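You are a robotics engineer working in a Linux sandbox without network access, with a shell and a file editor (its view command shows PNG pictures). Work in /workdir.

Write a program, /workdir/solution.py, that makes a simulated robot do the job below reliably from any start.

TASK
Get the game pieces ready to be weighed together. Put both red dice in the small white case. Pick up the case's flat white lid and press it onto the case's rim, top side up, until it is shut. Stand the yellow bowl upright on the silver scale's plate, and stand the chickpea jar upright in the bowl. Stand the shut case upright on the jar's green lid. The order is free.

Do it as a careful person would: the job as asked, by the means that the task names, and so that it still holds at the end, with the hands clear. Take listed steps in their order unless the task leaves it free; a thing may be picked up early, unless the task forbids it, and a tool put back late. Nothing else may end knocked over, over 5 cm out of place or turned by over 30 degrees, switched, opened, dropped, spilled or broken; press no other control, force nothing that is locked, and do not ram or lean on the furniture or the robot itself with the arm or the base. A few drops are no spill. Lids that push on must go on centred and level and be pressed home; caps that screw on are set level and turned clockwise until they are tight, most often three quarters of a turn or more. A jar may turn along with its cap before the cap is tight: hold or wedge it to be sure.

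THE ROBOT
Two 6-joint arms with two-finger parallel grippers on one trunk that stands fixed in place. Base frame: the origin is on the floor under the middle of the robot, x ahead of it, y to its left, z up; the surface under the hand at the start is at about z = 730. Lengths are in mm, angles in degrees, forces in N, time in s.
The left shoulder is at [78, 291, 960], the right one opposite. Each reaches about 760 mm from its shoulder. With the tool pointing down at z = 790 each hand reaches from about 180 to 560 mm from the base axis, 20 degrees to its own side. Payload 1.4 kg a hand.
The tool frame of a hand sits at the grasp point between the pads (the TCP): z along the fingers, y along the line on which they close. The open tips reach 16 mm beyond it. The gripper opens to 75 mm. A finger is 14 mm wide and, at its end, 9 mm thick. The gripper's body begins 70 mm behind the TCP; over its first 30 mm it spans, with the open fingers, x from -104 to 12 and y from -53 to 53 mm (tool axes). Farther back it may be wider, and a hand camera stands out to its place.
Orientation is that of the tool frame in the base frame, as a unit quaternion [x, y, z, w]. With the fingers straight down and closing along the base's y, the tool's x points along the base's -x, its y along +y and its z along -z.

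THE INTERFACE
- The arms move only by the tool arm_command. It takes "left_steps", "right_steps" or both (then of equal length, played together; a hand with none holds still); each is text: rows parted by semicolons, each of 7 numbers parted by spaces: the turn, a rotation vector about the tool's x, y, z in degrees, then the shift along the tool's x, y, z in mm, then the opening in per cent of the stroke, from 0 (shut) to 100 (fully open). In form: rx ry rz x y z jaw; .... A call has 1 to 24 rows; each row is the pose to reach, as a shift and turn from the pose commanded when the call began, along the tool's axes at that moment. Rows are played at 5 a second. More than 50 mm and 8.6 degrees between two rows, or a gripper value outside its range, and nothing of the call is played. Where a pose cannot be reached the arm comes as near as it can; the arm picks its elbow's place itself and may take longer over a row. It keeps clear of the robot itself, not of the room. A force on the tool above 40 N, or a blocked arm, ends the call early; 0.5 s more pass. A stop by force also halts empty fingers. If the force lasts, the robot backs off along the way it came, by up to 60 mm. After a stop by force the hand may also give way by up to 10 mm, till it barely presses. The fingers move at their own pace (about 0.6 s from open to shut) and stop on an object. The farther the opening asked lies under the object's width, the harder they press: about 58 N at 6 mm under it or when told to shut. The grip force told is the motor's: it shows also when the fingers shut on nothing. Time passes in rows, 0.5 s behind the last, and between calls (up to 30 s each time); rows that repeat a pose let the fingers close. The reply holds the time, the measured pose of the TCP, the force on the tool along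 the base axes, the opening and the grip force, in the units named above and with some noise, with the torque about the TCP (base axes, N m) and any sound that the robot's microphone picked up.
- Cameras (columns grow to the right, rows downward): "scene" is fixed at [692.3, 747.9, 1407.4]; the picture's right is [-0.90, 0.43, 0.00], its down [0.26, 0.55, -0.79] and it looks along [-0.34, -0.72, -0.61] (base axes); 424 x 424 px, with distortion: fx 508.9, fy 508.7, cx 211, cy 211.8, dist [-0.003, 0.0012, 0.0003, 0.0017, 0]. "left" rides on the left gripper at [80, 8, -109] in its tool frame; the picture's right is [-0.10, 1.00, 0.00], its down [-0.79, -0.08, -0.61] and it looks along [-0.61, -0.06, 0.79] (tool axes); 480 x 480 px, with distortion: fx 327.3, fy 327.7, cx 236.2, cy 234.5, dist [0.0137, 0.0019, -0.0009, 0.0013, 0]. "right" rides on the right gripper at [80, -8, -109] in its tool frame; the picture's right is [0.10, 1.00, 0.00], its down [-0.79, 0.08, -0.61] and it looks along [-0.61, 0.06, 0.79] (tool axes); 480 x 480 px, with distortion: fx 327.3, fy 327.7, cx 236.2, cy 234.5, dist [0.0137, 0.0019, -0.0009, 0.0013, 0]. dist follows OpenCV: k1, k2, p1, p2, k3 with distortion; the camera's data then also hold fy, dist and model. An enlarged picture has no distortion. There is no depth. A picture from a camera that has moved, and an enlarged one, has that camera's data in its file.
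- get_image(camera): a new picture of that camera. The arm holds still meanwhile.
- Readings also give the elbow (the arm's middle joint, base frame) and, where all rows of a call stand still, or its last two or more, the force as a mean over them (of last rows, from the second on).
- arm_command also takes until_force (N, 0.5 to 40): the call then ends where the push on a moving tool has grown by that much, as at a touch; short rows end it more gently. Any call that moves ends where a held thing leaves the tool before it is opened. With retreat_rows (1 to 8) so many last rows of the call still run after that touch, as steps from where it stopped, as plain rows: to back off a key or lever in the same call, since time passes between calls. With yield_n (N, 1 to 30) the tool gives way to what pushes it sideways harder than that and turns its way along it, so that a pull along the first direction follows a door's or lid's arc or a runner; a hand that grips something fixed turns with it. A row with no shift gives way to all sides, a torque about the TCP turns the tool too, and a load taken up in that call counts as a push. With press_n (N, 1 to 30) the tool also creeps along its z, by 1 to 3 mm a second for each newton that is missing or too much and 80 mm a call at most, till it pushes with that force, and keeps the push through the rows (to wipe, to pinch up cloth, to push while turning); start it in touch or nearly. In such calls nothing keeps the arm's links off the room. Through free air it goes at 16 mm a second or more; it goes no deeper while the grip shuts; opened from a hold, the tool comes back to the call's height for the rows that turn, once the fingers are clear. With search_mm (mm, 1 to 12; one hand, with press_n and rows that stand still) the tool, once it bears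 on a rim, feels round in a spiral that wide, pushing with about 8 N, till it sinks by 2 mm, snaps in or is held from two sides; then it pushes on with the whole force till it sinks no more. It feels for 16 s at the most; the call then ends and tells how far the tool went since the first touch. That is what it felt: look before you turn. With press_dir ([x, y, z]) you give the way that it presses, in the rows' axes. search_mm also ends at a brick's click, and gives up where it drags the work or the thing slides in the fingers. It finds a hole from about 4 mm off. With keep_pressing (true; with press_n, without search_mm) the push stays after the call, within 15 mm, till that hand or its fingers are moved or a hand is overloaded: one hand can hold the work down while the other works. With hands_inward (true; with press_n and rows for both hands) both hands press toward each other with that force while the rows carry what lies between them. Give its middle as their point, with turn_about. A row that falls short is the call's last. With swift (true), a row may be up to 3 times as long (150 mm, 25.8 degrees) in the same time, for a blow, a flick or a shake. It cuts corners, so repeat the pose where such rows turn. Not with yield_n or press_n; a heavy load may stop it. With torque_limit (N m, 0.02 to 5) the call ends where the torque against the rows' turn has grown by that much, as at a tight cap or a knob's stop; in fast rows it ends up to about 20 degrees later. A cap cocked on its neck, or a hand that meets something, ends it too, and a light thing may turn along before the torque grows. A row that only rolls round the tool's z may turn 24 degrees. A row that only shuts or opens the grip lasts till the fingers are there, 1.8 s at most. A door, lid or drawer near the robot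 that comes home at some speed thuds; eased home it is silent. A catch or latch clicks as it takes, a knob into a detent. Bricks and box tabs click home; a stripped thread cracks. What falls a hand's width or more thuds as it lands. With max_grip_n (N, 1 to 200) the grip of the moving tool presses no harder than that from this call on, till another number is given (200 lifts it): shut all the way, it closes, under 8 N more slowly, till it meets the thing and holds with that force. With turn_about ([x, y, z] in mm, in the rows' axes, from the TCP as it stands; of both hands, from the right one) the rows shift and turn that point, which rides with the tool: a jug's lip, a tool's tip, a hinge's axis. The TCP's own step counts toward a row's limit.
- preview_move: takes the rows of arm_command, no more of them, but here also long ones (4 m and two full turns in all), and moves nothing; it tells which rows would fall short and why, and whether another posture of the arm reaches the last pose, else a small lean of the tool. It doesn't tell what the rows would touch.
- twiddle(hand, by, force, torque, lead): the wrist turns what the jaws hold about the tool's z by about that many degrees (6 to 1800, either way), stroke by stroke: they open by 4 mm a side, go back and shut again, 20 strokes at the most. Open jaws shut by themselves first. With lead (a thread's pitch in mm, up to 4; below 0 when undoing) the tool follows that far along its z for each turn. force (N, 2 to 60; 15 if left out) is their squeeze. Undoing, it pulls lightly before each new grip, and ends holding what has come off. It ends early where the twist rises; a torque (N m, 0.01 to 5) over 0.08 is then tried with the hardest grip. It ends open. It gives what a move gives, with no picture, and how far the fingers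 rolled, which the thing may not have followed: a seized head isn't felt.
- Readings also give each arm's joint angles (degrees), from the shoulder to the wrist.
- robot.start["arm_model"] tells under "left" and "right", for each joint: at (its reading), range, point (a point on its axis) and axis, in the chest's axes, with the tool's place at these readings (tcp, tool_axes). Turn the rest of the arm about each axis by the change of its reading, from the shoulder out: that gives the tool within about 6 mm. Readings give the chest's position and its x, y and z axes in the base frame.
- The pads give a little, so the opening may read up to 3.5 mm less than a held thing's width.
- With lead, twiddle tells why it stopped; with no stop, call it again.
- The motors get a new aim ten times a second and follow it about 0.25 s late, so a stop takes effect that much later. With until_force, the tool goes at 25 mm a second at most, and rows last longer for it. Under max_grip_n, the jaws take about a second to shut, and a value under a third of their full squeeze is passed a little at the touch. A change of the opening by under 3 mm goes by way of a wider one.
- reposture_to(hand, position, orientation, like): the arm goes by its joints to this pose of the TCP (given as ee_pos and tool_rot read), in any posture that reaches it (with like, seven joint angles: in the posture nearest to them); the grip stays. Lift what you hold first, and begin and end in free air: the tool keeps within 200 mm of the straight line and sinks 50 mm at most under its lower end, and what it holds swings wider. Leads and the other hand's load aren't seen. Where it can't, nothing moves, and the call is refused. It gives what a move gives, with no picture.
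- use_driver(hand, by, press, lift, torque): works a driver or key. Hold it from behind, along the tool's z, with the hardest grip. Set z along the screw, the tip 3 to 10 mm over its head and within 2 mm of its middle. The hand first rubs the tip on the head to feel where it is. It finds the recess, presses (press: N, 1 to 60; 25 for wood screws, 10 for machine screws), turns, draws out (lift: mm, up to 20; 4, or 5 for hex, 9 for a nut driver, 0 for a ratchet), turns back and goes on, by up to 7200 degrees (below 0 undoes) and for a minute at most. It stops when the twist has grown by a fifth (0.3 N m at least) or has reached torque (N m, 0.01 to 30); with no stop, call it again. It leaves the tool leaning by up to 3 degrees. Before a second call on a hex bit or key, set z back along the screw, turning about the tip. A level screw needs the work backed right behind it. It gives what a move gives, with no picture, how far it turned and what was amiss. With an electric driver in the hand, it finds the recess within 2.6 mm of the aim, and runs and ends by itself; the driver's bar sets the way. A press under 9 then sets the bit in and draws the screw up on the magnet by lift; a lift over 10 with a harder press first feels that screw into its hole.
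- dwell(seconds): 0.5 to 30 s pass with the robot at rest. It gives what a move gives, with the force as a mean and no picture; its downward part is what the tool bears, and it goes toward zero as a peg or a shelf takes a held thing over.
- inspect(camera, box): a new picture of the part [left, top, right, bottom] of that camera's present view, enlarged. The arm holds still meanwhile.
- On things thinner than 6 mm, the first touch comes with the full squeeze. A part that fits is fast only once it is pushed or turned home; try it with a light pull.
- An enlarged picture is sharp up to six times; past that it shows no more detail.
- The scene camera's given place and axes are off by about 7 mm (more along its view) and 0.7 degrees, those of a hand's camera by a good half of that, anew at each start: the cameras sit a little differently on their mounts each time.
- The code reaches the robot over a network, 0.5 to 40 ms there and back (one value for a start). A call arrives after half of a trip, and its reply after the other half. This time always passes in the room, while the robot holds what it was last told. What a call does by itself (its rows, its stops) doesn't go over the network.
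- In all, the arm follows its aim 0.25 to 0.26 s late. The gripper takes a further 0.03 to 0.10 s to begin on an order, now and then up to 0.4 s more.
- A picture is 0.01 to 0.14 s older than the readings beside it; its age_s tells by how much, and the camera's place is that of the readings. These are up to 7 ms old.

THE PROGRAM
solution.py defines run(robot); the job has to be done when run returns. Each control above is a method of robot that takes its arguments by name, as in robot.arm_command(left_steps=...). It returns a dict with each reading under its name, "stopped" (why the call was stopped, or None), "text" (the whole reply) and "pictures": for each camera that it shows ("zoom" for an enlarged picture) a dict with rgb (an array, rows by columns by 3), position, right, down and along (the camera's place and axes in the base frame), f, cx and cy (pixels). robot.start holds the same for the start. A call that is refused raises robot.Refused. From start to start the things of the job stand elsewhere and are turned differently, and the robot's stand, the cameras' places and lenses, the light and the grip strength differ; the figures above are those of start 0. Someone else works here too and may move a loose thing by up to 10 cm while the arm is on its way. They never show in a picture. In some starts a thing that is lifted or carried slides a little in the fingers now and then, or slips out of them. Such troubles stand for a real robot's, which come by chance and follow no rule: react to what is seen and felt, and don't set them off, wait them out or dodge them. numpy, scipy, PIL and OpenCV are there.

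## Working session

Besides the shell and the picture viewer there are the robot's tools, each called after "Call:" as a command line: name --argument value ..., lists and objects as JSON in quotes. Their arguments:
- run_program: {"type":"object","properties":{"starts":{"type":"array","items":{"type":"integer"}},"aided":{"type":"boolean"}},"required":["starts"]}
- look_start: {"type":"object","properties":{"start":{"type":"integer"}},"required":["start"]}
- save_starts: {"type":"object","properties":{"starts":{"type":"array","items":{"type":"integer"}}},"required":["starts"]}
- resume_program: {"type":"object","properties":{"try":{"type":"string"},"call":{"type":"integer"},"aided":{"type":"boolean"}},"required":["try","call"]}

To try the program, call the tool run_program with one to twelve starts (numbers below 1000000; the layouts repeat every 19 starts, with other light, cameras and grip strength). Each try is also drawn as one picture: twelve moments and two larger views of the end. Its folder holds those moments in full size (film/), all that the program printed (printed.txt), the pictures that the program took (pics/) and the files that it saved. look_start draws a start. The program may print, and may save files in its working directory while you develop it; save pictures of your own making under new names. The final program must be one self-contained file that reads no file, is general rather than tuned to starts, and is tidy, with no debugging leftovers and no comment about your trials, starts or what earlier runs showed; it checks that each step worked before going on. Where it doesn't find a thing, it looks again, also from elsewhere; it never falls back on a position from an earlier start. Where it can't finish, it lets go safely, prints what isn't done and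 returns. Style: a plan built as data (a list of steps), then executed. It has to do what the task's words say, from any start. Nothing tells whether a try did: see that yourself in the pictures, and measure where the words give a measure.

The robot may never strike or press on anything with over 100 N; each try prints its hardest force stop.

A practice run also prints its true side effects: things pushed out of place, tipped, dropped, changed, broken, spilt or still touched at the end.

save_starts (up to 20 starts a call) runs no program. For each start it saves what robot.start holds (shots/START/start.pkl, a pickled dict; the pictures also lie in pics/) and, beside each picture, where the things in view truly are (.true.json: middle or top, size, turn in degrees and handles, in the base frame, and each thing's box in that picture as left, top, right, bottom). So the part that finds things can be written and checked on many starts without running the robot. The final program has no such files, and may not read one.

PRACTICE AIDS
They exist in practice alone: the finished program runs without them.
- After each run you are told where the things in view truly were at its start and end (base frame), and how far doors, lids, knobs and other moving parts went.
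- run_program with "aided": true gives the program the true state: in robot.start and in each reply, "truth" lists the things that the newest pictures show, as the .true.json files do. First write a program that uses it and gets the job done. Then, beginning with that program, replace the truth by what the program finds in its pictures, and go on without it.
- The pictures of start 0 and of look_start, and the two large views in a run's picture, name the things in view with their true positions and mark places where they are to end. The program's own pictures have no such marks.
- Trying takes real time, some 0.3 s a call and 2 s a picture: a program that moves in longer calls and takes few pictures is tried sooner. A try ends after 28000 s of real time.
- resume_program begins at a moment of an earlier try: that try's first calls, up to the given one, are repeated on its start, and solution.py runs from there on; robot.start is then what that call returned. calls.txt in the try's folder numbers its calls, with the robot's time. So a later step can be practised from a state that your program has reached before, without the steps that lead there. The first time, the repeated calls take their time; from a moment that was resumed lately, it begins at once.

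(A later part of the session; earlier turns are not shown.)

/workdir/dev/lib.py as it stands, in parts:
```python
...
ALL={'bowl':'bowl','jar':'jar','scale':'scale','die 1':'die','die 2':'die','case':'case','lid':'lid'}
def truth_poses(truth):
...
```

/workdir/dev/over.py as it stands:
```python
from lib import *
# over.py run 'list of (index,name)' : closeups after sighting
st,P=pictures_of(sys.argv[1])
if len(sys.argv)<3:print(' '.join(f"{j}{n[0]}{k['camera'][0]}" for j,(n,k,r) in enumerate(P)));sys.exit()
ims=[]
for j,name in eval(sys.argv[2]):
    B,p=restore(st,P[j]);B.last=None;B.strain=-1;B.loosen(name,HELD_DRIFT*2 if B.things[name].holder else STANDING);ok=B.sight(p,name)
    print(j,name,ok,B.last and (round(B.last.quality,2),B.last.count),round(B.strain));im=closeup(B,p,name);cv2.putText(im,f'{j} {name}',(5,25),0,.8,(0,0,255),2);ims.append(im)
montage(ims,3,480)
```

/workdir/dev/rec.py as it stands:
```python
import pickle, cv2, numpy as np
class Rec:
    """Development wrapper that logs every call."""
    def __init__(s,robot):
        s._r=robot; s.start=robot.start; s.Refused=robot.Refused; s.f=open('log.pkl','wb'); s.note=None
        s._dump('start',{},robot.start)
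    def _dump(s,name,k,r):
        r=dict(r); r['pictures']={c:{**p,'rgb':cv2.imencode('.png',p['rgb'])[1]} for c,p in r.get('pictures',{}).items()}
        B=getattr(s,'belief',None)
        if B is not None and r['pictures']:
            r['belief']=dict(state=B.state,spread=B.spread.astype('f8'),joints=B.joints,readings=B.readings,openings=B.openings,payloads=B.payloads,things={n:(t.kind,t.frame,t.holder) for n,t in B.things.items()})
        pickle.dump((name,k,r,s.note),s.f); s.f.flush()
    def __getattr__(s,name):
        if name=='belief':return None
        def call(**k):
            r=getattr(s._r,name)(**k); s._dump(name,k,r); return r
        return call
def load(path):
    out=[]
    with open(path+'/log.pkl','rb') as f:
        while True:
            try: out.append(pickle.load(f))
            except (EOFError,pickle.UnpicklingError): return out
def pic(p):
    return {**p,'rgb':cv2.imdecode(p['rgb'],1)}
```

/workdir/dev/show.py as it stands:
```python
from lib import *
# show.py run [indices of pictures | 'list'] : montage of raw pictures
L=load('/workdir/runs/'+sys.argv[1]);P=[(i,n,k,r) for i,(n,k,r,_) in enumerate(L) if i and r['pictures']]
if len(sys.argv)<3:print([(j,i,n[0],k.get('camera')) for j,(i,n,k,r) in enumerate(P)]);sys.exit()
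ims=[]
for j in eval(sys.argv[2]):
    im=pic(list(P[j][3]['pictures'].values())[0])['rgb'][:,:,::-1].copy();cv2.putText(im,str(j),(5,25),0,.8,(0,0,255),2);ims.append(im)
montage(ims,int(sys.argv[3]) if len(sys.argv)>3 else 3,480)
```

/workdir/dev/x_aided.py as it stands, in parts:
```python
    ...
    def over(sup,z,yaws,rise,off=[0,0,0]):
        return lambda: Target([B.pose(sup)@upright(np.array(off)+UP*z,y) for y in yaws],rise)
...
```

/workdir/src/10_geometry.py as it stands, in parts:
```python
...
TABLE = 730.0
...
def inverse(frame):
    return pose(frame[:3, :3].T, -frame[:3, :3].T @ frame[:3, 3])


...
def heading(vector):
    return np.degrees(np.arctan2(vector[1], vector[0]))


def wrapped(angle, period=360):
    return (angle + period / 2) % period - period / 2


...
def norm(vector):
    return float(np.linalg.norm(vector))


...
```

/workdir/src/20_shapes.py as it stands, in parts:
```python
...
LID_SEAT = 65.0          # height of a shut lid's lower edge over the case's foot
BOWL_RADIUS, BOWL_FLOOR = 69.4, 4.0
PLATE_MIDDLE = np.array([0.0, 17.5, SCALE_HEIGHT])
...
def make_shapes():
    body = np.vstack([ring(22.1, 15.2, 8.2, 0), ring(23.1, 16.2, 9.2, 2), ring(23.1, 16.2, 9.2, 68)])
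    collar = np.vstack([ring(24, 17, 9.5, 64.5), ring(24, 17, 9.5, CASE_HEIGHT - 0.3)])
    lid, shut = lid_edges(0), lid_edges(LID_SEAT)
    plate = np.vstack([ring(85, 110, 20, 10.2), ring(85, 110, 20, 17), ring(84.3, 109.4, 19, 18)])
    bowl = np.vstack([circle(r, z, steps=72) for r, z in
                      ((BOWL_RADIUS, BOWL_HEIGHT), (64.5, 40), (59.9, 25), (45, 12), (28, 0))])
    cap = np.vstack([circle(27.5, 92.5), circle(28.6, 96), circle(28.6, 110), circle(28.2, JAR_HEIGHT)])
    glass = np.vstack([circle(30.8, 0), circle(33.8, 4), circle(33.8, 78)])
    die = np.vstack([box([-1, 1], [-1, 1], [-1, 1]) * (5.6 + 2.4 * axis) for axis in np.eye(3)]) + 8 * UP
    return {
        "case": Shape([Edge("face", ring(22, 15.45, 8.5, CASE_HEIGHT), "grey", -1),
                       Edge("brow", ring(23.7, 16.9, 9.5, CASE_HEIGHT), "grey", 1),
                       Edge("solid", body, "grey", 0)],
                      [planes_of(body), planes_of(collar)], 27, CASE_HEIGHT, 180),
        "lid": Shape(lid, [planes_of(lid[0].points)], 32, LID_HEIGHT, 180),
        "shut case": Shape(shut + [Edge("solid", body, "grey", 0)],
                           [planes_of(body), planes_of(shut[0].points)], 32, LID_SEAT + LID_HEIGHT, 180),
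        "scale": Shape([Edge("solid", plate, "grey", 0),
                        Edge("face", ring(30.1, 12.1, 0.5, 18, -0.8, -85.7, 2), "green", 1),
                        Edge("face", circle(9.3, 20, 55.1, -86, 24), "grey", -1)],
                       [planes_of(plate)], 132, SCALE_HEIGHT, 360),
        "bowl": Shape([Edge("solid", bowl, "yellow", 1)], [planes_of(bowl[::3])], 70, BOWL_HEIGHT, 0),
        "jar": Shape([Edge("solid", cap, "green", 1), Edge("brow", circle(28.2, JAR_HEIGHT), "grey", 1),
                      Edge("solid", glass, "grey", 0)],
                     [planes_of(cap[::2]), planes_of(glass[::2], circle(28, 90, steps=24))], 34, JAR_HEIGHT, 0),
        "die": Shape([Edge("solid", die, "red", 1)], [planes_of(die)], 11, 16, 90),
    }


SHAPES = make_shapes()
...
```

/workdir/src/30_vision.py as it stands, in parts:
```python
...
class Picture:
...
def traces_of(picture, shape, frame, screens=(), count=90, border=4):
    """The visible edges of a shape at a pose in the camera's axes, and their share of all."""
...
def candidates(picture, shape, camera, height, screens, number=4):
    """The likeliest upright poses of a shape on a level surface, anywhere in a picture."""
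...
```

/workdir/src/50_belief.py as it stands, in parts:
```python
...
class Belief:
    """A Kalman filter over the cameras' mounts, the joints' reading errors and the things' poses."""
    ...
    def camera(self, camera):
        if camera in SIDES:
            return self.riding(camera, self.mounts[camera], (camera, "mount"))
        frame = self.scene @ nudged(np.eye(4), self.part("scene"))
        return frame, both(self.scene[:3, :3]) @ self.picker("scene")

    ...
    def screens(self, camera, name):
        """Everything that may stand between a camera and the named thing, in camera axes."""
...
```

Call:
run_program --starts '[0]' --aided true

```text
start 0: the program crashed; ended at 112 s after 113 calls; force stops 1, the hardest at 40 N; side effects: none; picture: runs/010_start0/film.png
truly, at the start (base frame, mm): dice middle [227.0, 29.0, 738.0], turned -3.0 degrees; small case middle [392.0, -15.0, 765.0], turned 104.0 degrees; dice middle [419.0, 227.0, 738.0], turned 85.0 degrees; bowl middle [511.0, -261.0, 758.0], turned -19.0 degrees; kitchen scale pan top [648.0, -68.0, 748.0], turned -135.0 degrees; chickpea jar middle [631.0, 216.0, 784.0], turned -16.0 degrees; chickpea jar lid middle [631.0, 216.0, 834.0], turned -16.0 degrees; small case lid middle [503.0, 107.0, 735.0], turned -135.0 degrees; kitchen scale tare button middle [536.0, -34.0, 749.0], slid to -0.0 (shut 0.0, open 2.0); kitchen scale middle [636.0, -56.0, 739.0], turned -135.0 degrees
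truly, at the end (base frame, mm): dice middle [227.0, 29.0, 738.0], turned -3.0 degrees; small case middle [391.0, -13.0, 765.0], turned 104.0 degrees; dice middle [419.0, 227.0, 738.0], turned 85.0 degrees; bowl middle [511.0, -261.0, 758.0], turned -19.0 degrees; kitchen scale pan top [648.0, -68.0, 748.0], turned -135.0 degrees; chickpea jar middle [631.0, 216.0, 784.0], turned -16.0 degrees; chickpea jar lid middle [631.0, 216.0, 834.0], turned -16.0 degrees; small case lid middle [391.0, -13.0, 800.0], turned 104.0 degrees; kitchen scale tare button middle [536.0, -34.0, 749.0], slid to -0.0 (shut 0.0, open 2.0); kitchen scale middle [636.0, -56.0, 739.0], turned -135.0 degrees
truly, parts that move: kitchen scale tare button slides from 0 (shut) to 2 (open) mm: -0 at the start, -0 to -0 on the way, -0 at the end
lid left [481.67 -23.76 747.5   68.83  -0.    30.    -0.  ]
offset (3, 0)
hover bel [ 3.16 -0.44 79.27] -0.0 0.1 F -0.6 true (array([ 3.88, -0.97, 47.  ]), 0.0, 0, [807.0, 817.0], [392.0, -15.0, 765.0], 0)
touch bel [ 1.43 -0.76 72.02] -0.0 0.6 F 6.2 true (array([ 1.94, -0.48, 40.  ]), 0.0, 1, [801.0, 811.0], [392.0, -15.0, 766.0], 1)
offset (0, 2.5)
hover bel [ 0.38  2.62 79.35] -0.1 0.1 F 0.5 true (array([ 0.73,  2.91, 50.  ]), 0.0, 1, [809.0, 820.0], [391.0, -13.0, 765.0], 0)
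touch bel [ 0.28  1.51 65.72] 0.0 0.4 F 6.0 true (array([ 0.,  0., 35.]), 0.0, 2, [795.0, 807.0], [390.0, -12.0, 766.0], 1)
8 bel [-0.39  1.74 64.21] 0.0 0.2 F 8.7 true (array([ 0.,  0., 34.]), 0.0, 1, [795.0, 806.0], [390.0, -12.0, 766.0], 1)
12 bel [-0.54  2.1  63.56] 0.0 0.3 F 13.1 true (array([-0.97,  0.24, 34.  ]), 0.0, 1, [795.0, 806.0], [390.0, -12.0, 766.0], 1)
16 bel [-1.02  2.48 63.26] -0.1 0.2 F 17.4 true (array([ 0.24,  0.97, 34.  ]), 0.0, 1, [795.0, 806.0], [391.0, -13.0, 766.0], 1)
20 bel [-1.26  1.76 62.68] 0.1 0.1 F 21.1 true (array([-0.97,  0.24, 35.  ]), 0.0, 1, [795.0, 806.0], [391.0, -13.0, 765.0], 1)
25 bel [-0.45  1.55 61.43] 0.0 0.2 F 25.7 true (array([ 0.,  0., 35.]), 0.0, 1, [795.0, 805.0], [391.0, -13.0, 765.0], 1)
Traceback (most recent call last):
  File "solution.py", line 1238, in run
    _run(R)
    ~~~~^^^
  File "solution.py", line 1231, in run
    arm.grip(62);arm.glide(shifted(arm.pose(),UP*70));J.eyes.picture(arm.side);rel('end')
    ~~~~~~~~^^^^
  File "solution.py", line 892, in grip
    self.play([self.aim] * rows)
    ~~~~~~~~~^^^^^^^^^^^^^^^^^^^
  File "solution.py", line 862, in play
    raise Trouble(reply["stopped"] or "a pose is out of reach")
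<run_path>.Trouble: stopped in row 1 (left hand): the force on the tool passed its limit at 40 N (the readings are from after the stop); the commanded pose is now the measured one
```

```bash
cd /workdir; cat runs/010_start0/printed.txt | cut -c1-220 | head -12
```

```text
lid left [481.67 -23.76 747.5   68.83  -0.    30.    -0.  ]
offset (3, 0)
hover bel [ 3.16 -0.44 79.27] -0.0 0.1 F -0.6 true (array([ 3.88, -0.97, 47.  ]), 0.0, 0, [807.0, 817.0], [392.0, -15.0, 765.0], 0)
touch bel [ 1.43 -0.76 72.02] -0.0 0.6 F 6.2 true (array([ 1.94, -0.48, 40.  ]), 0.0, 1, [801.0, 811.0], [392.0, -15.0, 766.0], 1)
offset (0, 2.5)
hover bel [ 0.38  2.62 79.35] -0.1 0.1 F 0.5 true (array([ 0.73,  2.91, 50.  ]), 0.0, 1, [809.0, 820.0], [391.0, -13.0, 765.0], 0)
touch bel [ 0.28  1.51 65.72] 0.0 0.4 F 6.0 true (array([ 0.,  0., 35.]), 0.0, 2, [795.0, 807.0], [390.0, -12.0, 766.0], 1)
8 bel [-0.39  1.74 64.21] 0.0 0.2 F 8.7 true (array([ 0.,  0., 34.]), 0.0, 1, [795.0, 806.0], [390.0, -12.0, 766.0], 1)
12 bel [-0.54  2.1  63.56] 0.0 0.3 F 13.1 true (array([-0.97,  0.24, 34.  ]), 0.0, 1, [795.0, 806.0], [390.0, -12.0, 766.0], 1)
16 bel [-1.02  2.48 63.26] -0.1 0.2 F 17.4 true (array([ 0.24,  0.97, 34.  ]), 0.0, 1, [795.0, 806.0], [391.0, -13.0, 766.0], 1)
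20 bel [-1.26  1.76 62.68] 0.1 0.1 F 21.1 true (array([-0.97,  0.24, 35.  ]), 0.0, 1, [795.0, 806.0], [391.0, -13.0, 765.0], 1)
25 bel [-0.45  1.55 61.43] 0.0 0.2 F 25.7 true (array([ 0.,  0., 35.]), 0.0, 1, [795.0, 805.0], [391.0, -13.0, 765.0], 1)
```

```bash
cd /workdir/dev; python3 - <<'E'
from lib import *
base=None
for run in ('009_start0','010_start0'):
    L=load('/workdir/runs/'+run);base=set(L[1][2])
    for i,(nm,k,r,_) in enumerate(L[1:]):
        if nm=='arm_command':
            ex=[l for l in r['text'].split('\n') if not l.startswith(('left','right','time','chest'))]
            if ex or set(r)-base:print(run,i,ex,{k:r[k] for k in set(r)-base},r['left_ft_force'],r['left_ee_pos'])
for i,(nm,k,r,_) in enumerate(L[-45:]):
    if 'time' in r:print(r['left_ee_pos'],r['left_ft_force'],r['left_gripper_width'],list(k.values())[0].split(';')[-1])
E
```

```text
009_start0 1 [] {"right joints allow a turn about the tool's z of": [130.0, -120.0]} [2.3, 2.0, 0.6] [262.1, 441.1, 1006.4]
009_start0 2 [] {"right joints allow a turn about the tool's z of": [130.0, -120.0]} [2.4, 1.0, 0.8] [262.0, 441.2, 1006.4]
009_start0 3 [] {"right joints allow a turn about the tool's z of": [140.0, -10.0]} [1.6, 1.2, 1.2] [262.0, 441.1, 1006.3]
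009_start0 5 [] {"right joints allow a turn about the tool's z of": [140.0, 0.0]} [2.2, 0.5, 1.2] [261.9, 441.1, 1006.3]
009_start0 6 [] {"right joints allow a turn about the tool's z of": [140.0, 0.0]} [2.7, 1.5, 0.2] [261.9, 441.0, 1006.2]
009_start0 7 [] {"right joints allow a turn about the tool's z of": [140.0, 0.0]} [1.3, 0.8, 0.8] [261.9, 441.0, 1006.2]
009_start0 8 [] {"right joints allow a turn about the tool's z of": [140.0, 0.0]} [2.2, 1.4, 0.6] [261.9, 441.0, 1006.2]
009_start0 9 [] {"right joints allow a turn about the tool's z of": [140.0, 0.0]} [1.3, 0.9, 1.4] [261.8, 441.0, 1006.2]
009_start0 10 [] {"right joints allow a turn about the tool's z of": [140.0, -10.0]} [1.9, 0.9, 0.3] [261.8, 441.0, 1006.2]
009_start0 12 [] {"right joints allow a turn about the tool's z of": [140.0, -10.0]} [2.2, 1.4, 1.3] [261.8, 441.0, 1006.2]
009_start0 13 [] {"right joints allow a turn about the tool's z of": [30.0, 0.0]} [1.8, 0.7, 0.4] [261.8, 441.0, 1006.2]
009_start0 14 [] {"right joints allow a turn about the tool's z of": [20.0, 0.0]} [2.2, 1.0, 0.9] [261.8, 440.9, 1006.2]
009_start0 15 [] {"right joints allow a turn about the tool's z of": [20.0, 0.0]} [1.9, 0.8, 0.7] [261.7, 440.9, 1006.2]
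009_start0 16 [] {"right joints allow a turn about the tool's z of": [20.0, 0.0]} [2.0, 0.4, 1.5] [261.7, 440.9, 1006.1]
009_start0 17 [] {"right joints allow a turn about the tool's z of": [20.0, 0.0]} [1.9, 0.8, 0.6] [261.7, 440.9, 1006.1]
009_start0 18 [] {"right joints allow a turn about the tool's z of": [20.0, 0.0]} [2.3, -0.1, 0.9] [261.7, 440.9, 1006.1]
009_start0 19 [] {"right joints allow a turn about the tool's z of": [20.0, 0.0]} [1.6, 1.0, 1.4] [261.7, 440.9, 1006.1]
009_start0 20 [] {"right joints allow a turn about the tool's z of": [30.0, 0.0]} [1.6, 0.8, 1.1] [261.7, 440.9, 1006.1]
009_start0 21 [] {"right joints allow a turn about the tool's z of": [30.0, 0.0]} [1.4, 1.1, 1.2] [261.7, 440.9, 1006.1]
009_start0 22 [] {"right joints allow a turn about the tool's z of": [30.0, 0.0]} [1.6, 1.0, 0.9] [261.7, 440.9, 1006.1]
009_start0 23 [] {"right joints allow a turn about the tool's z of": [30.0, 0.0]} [1.6, 1.6, 0.1] [261.6, 440.9, 1006.1]
009_start0 24 [] {"right joints allow a turn about the tool's z of": [30.0, 0.0]} [2.0, 0.6, -0.1] [261.6, 440.8, 1006.1]
009_start0 25 [] {"right joints allow a turn about the tool's z of": [140.0, 0.0]} [1.9, 0.3, 1.7] [261.6, 440.8, 1006.1]
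009_start0 26 [] {"right joints allow a turn about the tool's z of": [140.0, 0.0]} [1.4, 1.3, 0.8] [261.6, 440.8, 1006.1]
009_start0 27 [] {"right joints allow a turn about the tool's z of": [140.0, -10.0]} [1.1, 0.3, 0.7] [261.6, 440.8, 1006.1]
009_start0 29 [] {"right joints allow a turn about the tool's z of": [90.0, -150.0]} [0.5, 0.1, 0.1] [261.6, 440.7, 1006.0]
009_start0 31 [] {"right joints allow a turn about the tool's z of": [90.0, -150.0]} [1.4, 1.2, 0.1] [261.4, 440.6, 1005.9]
009_start0 32 [] {"right joints allow a turn about the tool's z of": [90.0, -150.0]} [2.1, 1.3, 0.3] [261.4, 440.6, 1005.9]
009_start0 34 [] {"right joints allow a turn about the tool's z of": [90.0, -150.0]} [0.9, 1.1, 0.0] [261.4, 440.6, 1005.9]
009_start0 35 [] {"right joints allow a turn about the tool's z of": [90.0, -150.0]} [1.8, 0.9, 0.8] [261.4, 440.6, 1005.9]
009_start0 36 [] {"right joints allow a turn about the tool's z of": [90.0, -150.0]} [1.3, 0.5, 1.5] [261.4, 440.6, 1005.9]
009_start0 37 [] {"right joints allow a turn about the tool's z of": [90.0, -150.0]} [0.9, 0.6, 1.0] [261.4, 440.6, 1005.9]
009_start0 38 [] {"right joints allow a turn about the tool's z of": [90.0, -150.0]} [1.5, 0.9, -0.1] [261.4, 440.6, 1005.9]
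009_start0 39 [] {"right joints allow a turn about the tool's z of": [90.0, -150.0]} [0.0, 0.5, 0.1] [261.4, 440.6, 1005.9]
009_start0 40 [] {"right joints allow a turn about the tool's z of": [90.0, -150.0]} [1.7, 0.9, -0.7] [261.3, 440.6, 1005.9]
009_start0 41 [] {"right joints allow a turn about the tool's z of": [90.0, -150.0]} [1.7, 0.4, 0.5] [261.3, 440.6, 1005.9]
009_start0 42 [] {"right joints allow a turn about the tool's z of": [90.0, -150.0]} [1.2, 0.3, 0.8] [261.3, 440.6, 1005.9]
009_start0 43 [] {"right joints allow a turn about the tool's z of": [90.0, -150.0]} [2.5, 0.4, -0.4] [261.3, 440.5, 1005.9]
009_start0 44 [] {"right joints allow a turn about the tool's z of": [90.0, -150.0]} [1.3, 0.9, 1.7] [261.3, 440.5, 1005.9]
009_start0 47 [] {"right joints allow a turn about the tool's z of": [90.0, -150.0]} [1.6, 1.0, 0.4] [261.3, 440.5, 1005.9]
009_start0 49 [] {"right joints allow a turn about the tool's z of": [90.0, -150.0]} [0.3, 0.1, 0.9] [261.3, 440.5, 1005.9]
009_start0 52 [] {"right joints allow a turn about the tool's z of": [130.0, -120.0]} [2.2, 0.0, -0.4] [261.3, 440.5, 1005.9]
009_start0 162 [] {"right joints allow a turn about the tool's z of": [130.0, -120.0]} [3.4, 1.0, 1.7] [264.8, 439.8, 1008.0]
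009_start0 163 [] {"right joints allow a turn about the tool's z of": [100.0, -130.0]} [3.5, 2.3, 2.4] [264.7, 439.8, 1008.0]
009_start0 165 [] {"right joints allow a turn about the tool's z of": [100.0, -140.0]} [3.6, 0.9, 0.3] [264.7, 439.7, 1007.9]
009_start0 166 [] {"right joints allow a turn about the tool's z of": [100.0, -140.0]} [2.0, 0.3, 0.6] [264.7, 439.7, 1007.9]
009_start0 168 [] {"right joints allow a turn about the tool's z of": [100.0, -140.0]} [1.9, 1.9, 1.9] [264.6, 439.7, 1007.9]
009_start0 169 [] {"right joints allow a turn about the tool's z of": [100.0, -140.0]} [2.1, 1.5, 2.6] [264.6, 439.7, 1007.8]
009_start0 170 [] {"right joints allow a turn about the tool's z of": [100.0, -140.0]} [1.9, 0.8, 1.5] [264.6, 439.7, 1007.8]
009_start0 171 [] {"right joints allow a turn about the tool's z of": [100.0, -140.0]} [2.8, 1.5, 0.6] [264.5, 439.7, 1007.8]
009_start0 172 [] {"right joints allow a turn about the tool's z of": [100.0, -140.0]} [2.5, 1.6, 0.9] [264.5, 439.7, 1007.8]
009_start0 173 [] {"right joints allow a turn about the tool's z of": [100.0, -140.0]} [1.8, 1.2, 2.2] [264.4, 439.7, 1007.8]
009_start0 176 [] {"right joints allow a turn about the tool's z of": [70.0, -20.0]} [0.8, 1.1, 0.9] [264.4, 439.6, 1007.7]
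009_start0 178 [] {"right joints allow a turn about the tool's z of": [70.0, -170.0]} [1.7, 0.4, 1.3] [264.4, 439.7, 1007.9]
009_start0 181 [] {"right joints allow a turn about the tool's z of": [70.0, -170.0]} [1.6, 1.3, 2.2] [264.4, 439.7, 1007.8]
009_start0 182 [] {"right joints allow a turn about the tool's z of": [70.0, -170.0]} [2.8, 2.8, 1.3] [264.3, 439.7, 1007.8]
009_start0 183 [] {"right joints allow a turn about the tool's z of": [70.0, -170.0]} [2.0, 1.4, 1.2] [264.3, 439.7, 1007.7]
009_start0 184 [] {"right joints allow a turn about the tool's z of": [70.0, -170.0]} [2.4, 2.0, 2.0] [264.3, 439.7, 1007.7]
009_start0 185 [] {"right joints allow a turn about the tool's z of": [70.0, -170.0]} [2.1, 1.4, 1.4] [264.3, 439.7, 1007.7]
009_start0 186 [] {"right joints allow a turn about the tool's z of": [70.0, -170.0]} [2.8, 1.3, 1.8] [264.2, 439.7, 1007.7]
009_start0 187 [] {"right joints allow a turn about the tool's z of": [70.0, -170.0]} [3.0, 1.5, 1.7] [264.2, 439.7, 1007.7]
009_start0 188 [] {"right joints allow a turn about the tool's z of": [70.0, -170.0]} [2.2, 0.8, 1.9] [264.2, 439.6, 1007.6]
009_start0 189 [] {"right joints allow a turn about the tool's z of": [70.0, -170.0]} [2.8, 1.7, 1.0] [264.2, 439.6, 1007.6]
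009_start0 190 [] {"right joints allow a turn about the tool's z of": [70.0, -170.0]} [1.7, 0.8, 0.9] [264.1, 439.6, 1007.6]
009_start0 191 [] {"right joints allow a turn about the tool's z of": [70.0, -170.0]} [1.5, 1.3, 1.2] [264.1, 439.6, 1007.6]
009_start0 192 [] {"right joints allow a turn about the tool's z of": [70.0, -170.0]} [2.6, 1.5, 0.5] [264.1, 439.6, 1007.6]
009_start0 193 [] {"right joints allow a turn about the tool's z of": [70.0, -160.0]} [1.9, 1.5, 1.9] [264.1, 439.6, 1007.6]
009_start0 194 [] {"right joints allow a turn about the tool's z of": [70.0, -160.0]} [3.5, 0.9, 1.7] [264.1, 439.6, 1007.5]
009_start0 195 [] {"right joints allow a turn about the tool's z of": [70.0, -160.0]} [1.6, 1.8, 1.3] [264.0, 439.6, 1007.5]
009_start0 196 [] {"right joints allow a turn about the tool's z of": [70.0, -160.0]} [2.5, 0.5, 0.6] [264.0, 439.6, 1007.5]
009_start0 198 [] {"right joints allow a turn about the tool's z of": [70.0, -160.0]} [1.9, 1.0, 1.2] [264.0, 439.6, 1007.5]
009_start0 199 [] {"right joints allow a turn about the tool's z of": [70.0, -160.0]} [2.8, 1.2, 1.1] [264.0, 439.6, 1007.5]
009_start0 200 [] {"right joints allow a turn about the tool's z of": [70.0, -160.0]} [2.1, 0.6, 1.6] [263.9, 439.5, 1007.5]
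009_start0 203 [] {"right joints allow a turn about the tool's z of": [130.0, -120.0]} [2.8, 0.3, 1.0] [263.8, 439.4, 1007.2]
010_start0 1 [] {"right joints allow a turn about the tool's z of": [130.0, -120.0]} [2.9, 2.0, 2.0] [261.8, 441.0, 1006.2]
010_start0 87 ['heard: snap'] {'heard': 'snap'} [2.3, -0.4, 7.0] [391.8, -11.5, 816.5]
010_start0 112 ['stops so far: 1, the hardest at 40 N', 'stopped in row 1 (left hand): the force on the tool passed its limit at 40 N (the readings are from after the stop); the commanded pose is now the measured one'] {'stopped in row 1 (left hand)': 'the force on the tool passed its limit at 40 N (the readings are from after the stop); the commanded pose is now the measured one', 'stops so far': '1, the hardest at 40 N'} [4.1, -4.3, 0.2] [385.8, -7.3, 750.1]
[391.8, -14.5, 848.1] [0.8, -0.6, 0.0] 40.0 0.39 0.44 -0.05 1.66 -1.19 3.37 0.00
[391.9, -15.0, 847.4] [-1.3, 1.7, -0.4] 40.0 0.10 0.09 -0.05 0.35 -0.27 2.25 0.00
[389.2, -13.1, 834.0] [1.6, -1.5, 0.4] 40.0 0.13 0.75 0.24 2.47 -1.42 14.64 0.00
[389.1, -12.8, 834.0] [-4.8, 4.0, -0.2] 40.0 -0.13 0.15 0.12 0.20 0.86 1.02 0.00
[389.3, -12.6, 833.0] [-2.4, 4.7, -0.4] 40.0 -0.19 0.08 0.11 -0.05 0.89 1.01 0.00
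[390.1, -13.0, 833.1] [0.5, -1.2, 1.6] 40.0 -0.06 0.09 0.12 -0.16 0.72 0.22 0.00
[389.6, -11.5, 832.4] [-3.0, 4.2, 0.5] 40.0 0.00 0.48 0.16 1.09 0.48 1.08 0.00
[389.6, -11.5, 832.4] [-3.6, 4.4, 0.3] 40.0 -0.03 0.05 0.05 -0.38 0.57 0.26 0.00
[390.2, -11.5, 831.4] [-5.1, 6.2, 0.5] 40.0 -0.03 0.05 0.05 -0.38 0.57 0.26 0.00
[391.8, -13.5, 825.0] [-0.6, 1.0, 1.0] 40.0 -0.01 -0.06 -0.06 -0.64 -0.06 8.59 0.00
[391.8, -13.2, 822.1] [0.2, -1.0, 2.6] 40.0 0.12 0.09 -0.06 0.89 -0.73 4.84 0.00
[392.1, -11.2, 821.8] [-1.9, 2.8, 2.2] 40.0 0.17 0.04 -0.06 0.75 -0.72 3.54 0.00
[392.6, -11.2, 821.5] [0.0, -0.5, 3.3] 40.0 0.39 -0.23 -0.06 -0.40 -1.11 3.48 0.00
[390.8, -11.6, 817.7] [-2.8, 3.3, 3.9] 40.0 0.33 -0.09 0.04 -0.34 -1.38 3.49 0.00
[391.2, -11.5, 817.7] [2.6, -2.1, 6.0] 40.0 0.24 -0.21 -0.06 -0.31 -0.24 3.49 0.00
[391.8, -11.5, 816.5] [2.3, -0.4, 7.0] 40.0 0.23 -0.11 0.03 -0.31 -0.47 3.49 0.00
[391.3, -11.9, 816.4] [2.4, -3.3, 7.4] 40.0 0.12 0.07 0.02 -0.24 -0.80 3.50 0.00
[391.2, -12.1, 816.1] [3.3, -2.6, 8.7] 40.0 0.12 0.07 0.02 -0.07 -0.45 3.51 0.00
[391.0, -12.5, 815.9] [1.9, -1.3, 9.1] 40.0 0.12 0.07 0.02 0.03 -0.36 3.51 0.00
[390.9, -12.5, 815.7] [0.5, -0.4, 10.2] 40.0 0.16 0.21 -0.08 0.23 -0.18 3.52 0.00
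[390.6, -12.6, 815.6] [-2.8, 3.5, 10.0] 40.0 0.16 0.21 -0.08 0.22 -0.17 3.52 0.00
[390.9, -12.3, 815.4] [-1.6, 2.1, 13.1] 40.0 0.11 0.16 -0.08 0.21 0.09 3.52 0.00
[390.7, -12.6, 815.4] [2.2, -1.0, 13.1] 40.0 0.11 0.16 0.02 0.06 -0.11 3.51 0.00
[391.1, -12.5, 815.2] [-2.1, 2.6, 13.9] 40.0 0.11 0.16 -0.08 0.20 0.04 3.52 0.00
[390.7, -12.9, 815.1] [-1.6, 1.7, 15.3] 40.0 0.07 0.11 0.01 0.17 -0.19 3.52 0.00
[390.9, -12.8, 815.1] [0.2, -0.9, 17.4] 40.0 0.07 0.10 -0.08 0.35 0.10 3.53 0.00
[391.4, -12.6, 814.8] [-3.0, 3.3, 17.1] 40.0 0.07 0.10 -0.08 0.34 0.10 3.53 0.00
[391.0, -13.0, 814.7] [-0.5, 0.1, 18.3] 40.0 0.06 0.11 0.06 0.24 -0.34 3.54 0.00
[391.5, -13.0, 814.5] [-3.3, 3.1, 19.2] 40.0 0.06 0.11 0.06 0.43 -0.05 3.54 0.00
[391.6, -12.8, 814.3] [0.7, -1.9, 21.1] 40.0 0.02 0.05 0.06 0.47 -0.33 3.56 0.00
[391.4, -12.0, 814.0] [1.0, -1.3, 21.9] 40.0 0.02 0.05 0.06 0.46 -0.33 3.56 0.00
[391.0, -12.1, 813.8] [1.1, -1.5, 23.1] 40.0 0.07 0.01 0.11 -0.15 -0.38 3.52 0.00
[390.9, -12.3, 813.6] [-2.8, 2.4, 22.9] 40.0 0.16 0.11 0.06 -0.15 -0.12 3.51 0.00
[391.0, -12.5, 813.5] [-3.8, 2.8, 24.6] 40.0 0.16 0.11 0.06 -0.15 -0.11 3.51 0.00
[391.5, -12.2, 813.2] [-3.2, 2.9, 25.7] 40.0 0.12 0.05 0.06 0.07 -0.05 3.52 0.00
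[385.8, -7.3, 750.1] [4.1, -4.3, 0.2] 61.8 0.00 0.00 0.00 0.00 0.00 0.00 82.67
```

```bash
cd /workdir
sed -i 's/BOWL_RADIUS, BOWL_FLOOR = 69.4, 4.0/BOWL_RADIUS, BOWL_FLOOR = 69.4, 7.0/; s/(5.6 + 2.4 \* axis)/(6.4 + 1.6 * axis)/' src/20_shapes.py
cat > dev/t_cand.py <<'E'
from lib import *
import time,json
for s in eval(sys.argv[1]):
    st=pickle.load(open(f'/workdir/shots/{s}/start.pkl','rb'));B=Belief(st,ALL);out=[];t0=time.time()
    for cam in ('scene','left','right'):
        P=Picture(cam,st['pictures'][cam]);f=glob.glob(f'/workdir/shots/{s}/pics/*{cam}.true.json')[0];tr=json.load(open(f));tr=tr['things'] if isinstance(tr,dict) else tr
        T=truth_poses(tr);C=B.camera(cam)[0];res=[]
        for n in ('bowl','jar','scale','case','lid'):
            c=candidates(P,SHAPES[n],C,TABLE,B.screens(cam,n))
            if n in T:
                vis=traces_of(P,SHAPES[n],inverse(C)@T[n],B.screens(cam,n))[1]
                hit=[i for i,f in enumerate(c) if norm((f-T[n])[:3,3])<55 and (not SHAPES[n].period or abs(wrapped(heading(f[:3,0])-heading(T[n][:3,0]),SHAPES[n].period))<20)]
                res.append(f"{n}:{hit[0] if hit else 'X'}/{len(c)}({vis:.1f})")
            else:res.append(f'{n}:-/{len(c)}')
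        out.append(cam[0]+' '+' '.join(res))
    print(s,' | '.join(out),round(time.time()-t0),flush=True)
E
cd dev; export OMP_NUM_THREADS=1 OPENBLAS_NUM_THREADS=1; (python3 t_cand.py 'range(0,10)' > /tmp/a.txt &  python3 t_cand.py 'range(10,19)' > /tmp/b.txt; wait); cat /tmp/a.txt /tmp/b.txt
```

```text
0 s bowl:0/2(1.0) jar:0/3(1.0) scale:0/4(0.9) case:0/3(1.0) lid:0/4(1.0) | l bowl:X/0(0.2) jar:0/1(0.6) scale:X/0(0.4) case:0/3(1.0) lid:0/2(1.0) | r bowl:0/1(0.6) jar:X/1(0.2) scale:X/1(0.7) case:0/1(0.9) lid:0/2(0.9) 35
1 s bowl:0/3(1.0) jar:0/1(1.0) scale:0/4(1.0) case:0/3(1.0) lid:2/4(1.0) | l bowl:X/0(0.3) jar:0/3(0.9) scale:X/1(0.7) case:0/2(1.0) lid:0/2(1.0) | r bowl:X/0(0.4) jar:X/1(0.0) scale:0/1(0.5) case:0/4(1.0) lid:0/2(0.9) 38
2 s bowl:0/1(1.0) jar:0/2(1.0) scale:0/3(1.0) case:0/3(1.0) lid:1/4(1.0) | l bowl:X/0(0.0) jar:0/1(0.8) scale:X/0(0.4) case:0/4(1.0) lid:0/1(1.0) | r bowl:0/3(0.8) jar:X/0(0.1) scale:X/0(0.5) case:0/2(1.0) lid:0/2(1.0) 40
3 s bowl:0/1(1.0) jar:0/1(1.0) scale:0/1(1.0) case:0/4(1.0) lid:0/4(1.0) | l bowl:X/0(0.0) jar:X/0(0.1) scale:X/0(0.5) case:0/4(1.0) lid:0/3(1.0) | r bowl:0/1(0.6) jar:X/0(0.0) scale:X/1(0.4) case:0/1(0.9) lid:1/3(1.0) 48
4 s bowl:0/1(1.0) jar:0/4(1.0) scale:X/3(1.0) case:0/4(1.0) lid:0/4(1.0) | l bowl:0/2(0.4) jar:X/0(0.0) scale:X/0(0.4) case:X/3(0.8) lid:0/2(1.0) | r bowl:0/4(0.9) jar:X/0(0.2) scale:0/2(0.8) case:0/2(0.9) lid:0/1(1.0) 47
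5 s bowl:0/4(1.0) jar:0/1(1.0) scale:0/4(1.0) case:X/4(1.0) lid:X/4(1.0) | l bowl:X/0(0.1) jar:X/0(0.0) scale:X/0(0.6) case:X/2(0.5) lid:0/3(1.0) | r bowl:0/1(0.5) jar:X/0(0.0) scale:X/0(0.3) case:0/2(1.0) lid:0/2(1.0) 38
6 s bowl:0/4(1.0) jar:0/2(1.0) scale:0/2(1.0) case:0/4(1.0) lid:0/4(1.0) | l bowl:X/1(0.0) jar:0/2(0.6) scale:X/0(0.4) case:X/3(1.0) lid:0/2(1.0) | r bowl:0/2(0.9) jar:0/1(0.5) scale:0/1(0.9) case:1/2(1.0) lid:0/4(1.0) 37
7 s bowl:0/4(1.0) jar:0/2(1.0) scale:0/1(1.0) case:0/4(1.0) lid:0/3(1.0) | l bowl:0/1(0.3) jar:X/0(0.4) scale:0/2(0.6) case:0/3(0.9) lid:0/1(1.0) | r bowl:0/2(0.9) jar:X/0(0.0) scale:0/1(0.8) case:0/1(1.0) lid:0/3(1.0) 40
8 s bowl:0/1(1.0) jar:0/1(1.0) scale:0/3(1.0) case:0/4(1.0) lid:0/4(1.0) | l bowl:X/0(0.0) jar:X/1(0.1) scale:X/0(0.0) case:X/2(0.0) lid:X/2(0.0) | r bowl:0/3(0.8) jar:X/0(0.0) scale:0/1(0.9) case:0/1(1.0) lid:X/0(0.3) 45
9 s bowl:0/1(1.0) jar:0/3(1.0) scale:0/4(1.0) case:0/4(1.0) lid:1/4(1.0) | l bowl:X/0(0.0) jar:X/0(0.1) scale:X/0(0.0) case:X/1(0.0) lid:X/2(0.0) | r bowl:X/0(0.0) jar:X/0(0.0) scale:0/1(0.9) case:X/2(0.8) lid:0/1(1.0) 46
10 s bowl:0/1(1.0) jar:0/1(1.0) scale:0/3(1.0) case:0/3(1.0) lid:0/3(1.0) | l bowl:X/0(0.0) jar:0/2(0.5) scale:X/1(0.9) case:X/2(1.0) lid:0/2(1.0) | r bowl:0/4(0.9) jar:X/1(0.0) scale:X/1(0.7) case:0/1(1.0) lid:0/3(1.0) 36
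11 s bowl:0/3(1.0) jar:0/4(1.0) scale:0/2(1.0) case:0/2(1.0) lid:0/3(1.0) | l bowl:X/0(0.0) jar:0/1(1.0) scale:X/0(0.3) case:0/4(1.0) lid:0/4(1.0) | r bowl:X/2(0.8) jar:0/1(0.2) scale:X/1(0.6) case:1/2(1.0) lid:0/2(0.9) 39
12 s bowl:0/3(1.0) jar:0/4(1.0) scale:0/2(1.0) case:0/4(1.0) lid:0/3(1.0) | l bowl:0/1(0.4) jar:X/0(0.0) scale:X/0(0.5) case:1/4(1.0) lid:0/1(1.0) | r bowl:0/1(0.9) jar:X/0(0.4) scale:0/2(1.0) case:0/3(1.0) lid:0/3(1.0) 38
13 s bowl:0/1(1.0) jar:0/1(1.0) scale:0/3(1.0) case:0/4(1.0) lid:0/4(1.0) | l bowl:X/0(0.3) jar:X/0(0.0) scale:0/2(0.6) case:X/3(0.4) lid:0/1(1.0) | r bowl:0/2(0.9) jar:X/0(0.0) scale:0/1(0.5) case:0/1(1.0) lid:X/1(0.0) 46
14 s bowl:0/4(1.0) jar:0/1(1.0) scale:0/4(1.0) case:X/4(1.0) lid:0/4(1.0) | l bowl:X/0(0.2) jar:X/1(0.4) scale:X/0(0.2) case:X/4(1.0) lid:0/3(1.0) | r bowl:0/2(0.9) jar:X/0(0.4) scale:0/1(0.8) case:1/4(1.0) lid:X/1(0.1) 49
15 s bowl:0/2(1.0) jar:0/3(1.0) scale:0/4(0.9) case:0/2(1.0) lid:0/4(1.0) | l bowl:X/0(0.5) jar:X/0(0.1) scale:X/0(0.6) case:2/4(1.0) lid:0/4(1.0) | r bowl:0/2(0.8) jar:X/0(0.2) scale:X/0(0.5) case:0/2(0.9) lid:0/2(0.8) 39
16 s bowl:0/3(1.0) jar:0/3(1.0) scale:0/1(1.0) case:0/4(1.0) lid:0/3(1.0) | l bowl:X/1(0.2) jar:0/1(0.5) scale:X/0(0.5) case:0/4(1.0) lid:0/3(1.0) | r bowl:0/1(0.6) jar:0/1(0.5) scale:0/2(0.9) case:0/1(1.0) lid:0/4(1.0) 36
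17 s bowl:0/2(1.0) jar:0/2(1.0) scale:0/1(1.0) case:0/4(1.0) lid:1/4(1.0) | l bowl:X/0(0.0) jar:X/0(0.3) scale:X/0(0.4) case:1/4(1.0) lid:0/3(1.0) | r bowl:0/2(0.8) jar:X/0(0.1) scale:X/1(0.8) case:1/2(0.9) lid:X/0(0.0) 42
18 s bowl:0/3(1.0) jar:0/2(0.9) scale:0/1(1.0) case:0/4(1.0) lid:0/3(1.0) | l bowl:X/0(0.2) jar:X/0(0.0) scale:X/0(0.3) case:1/4(0.8) lid:0/2(1.0) | r bowl:X/0(0.3) jar:X/0(0.0) scale:0/1(0.7) case:0/3(1.0) lid:X/1(0.0) 49
```

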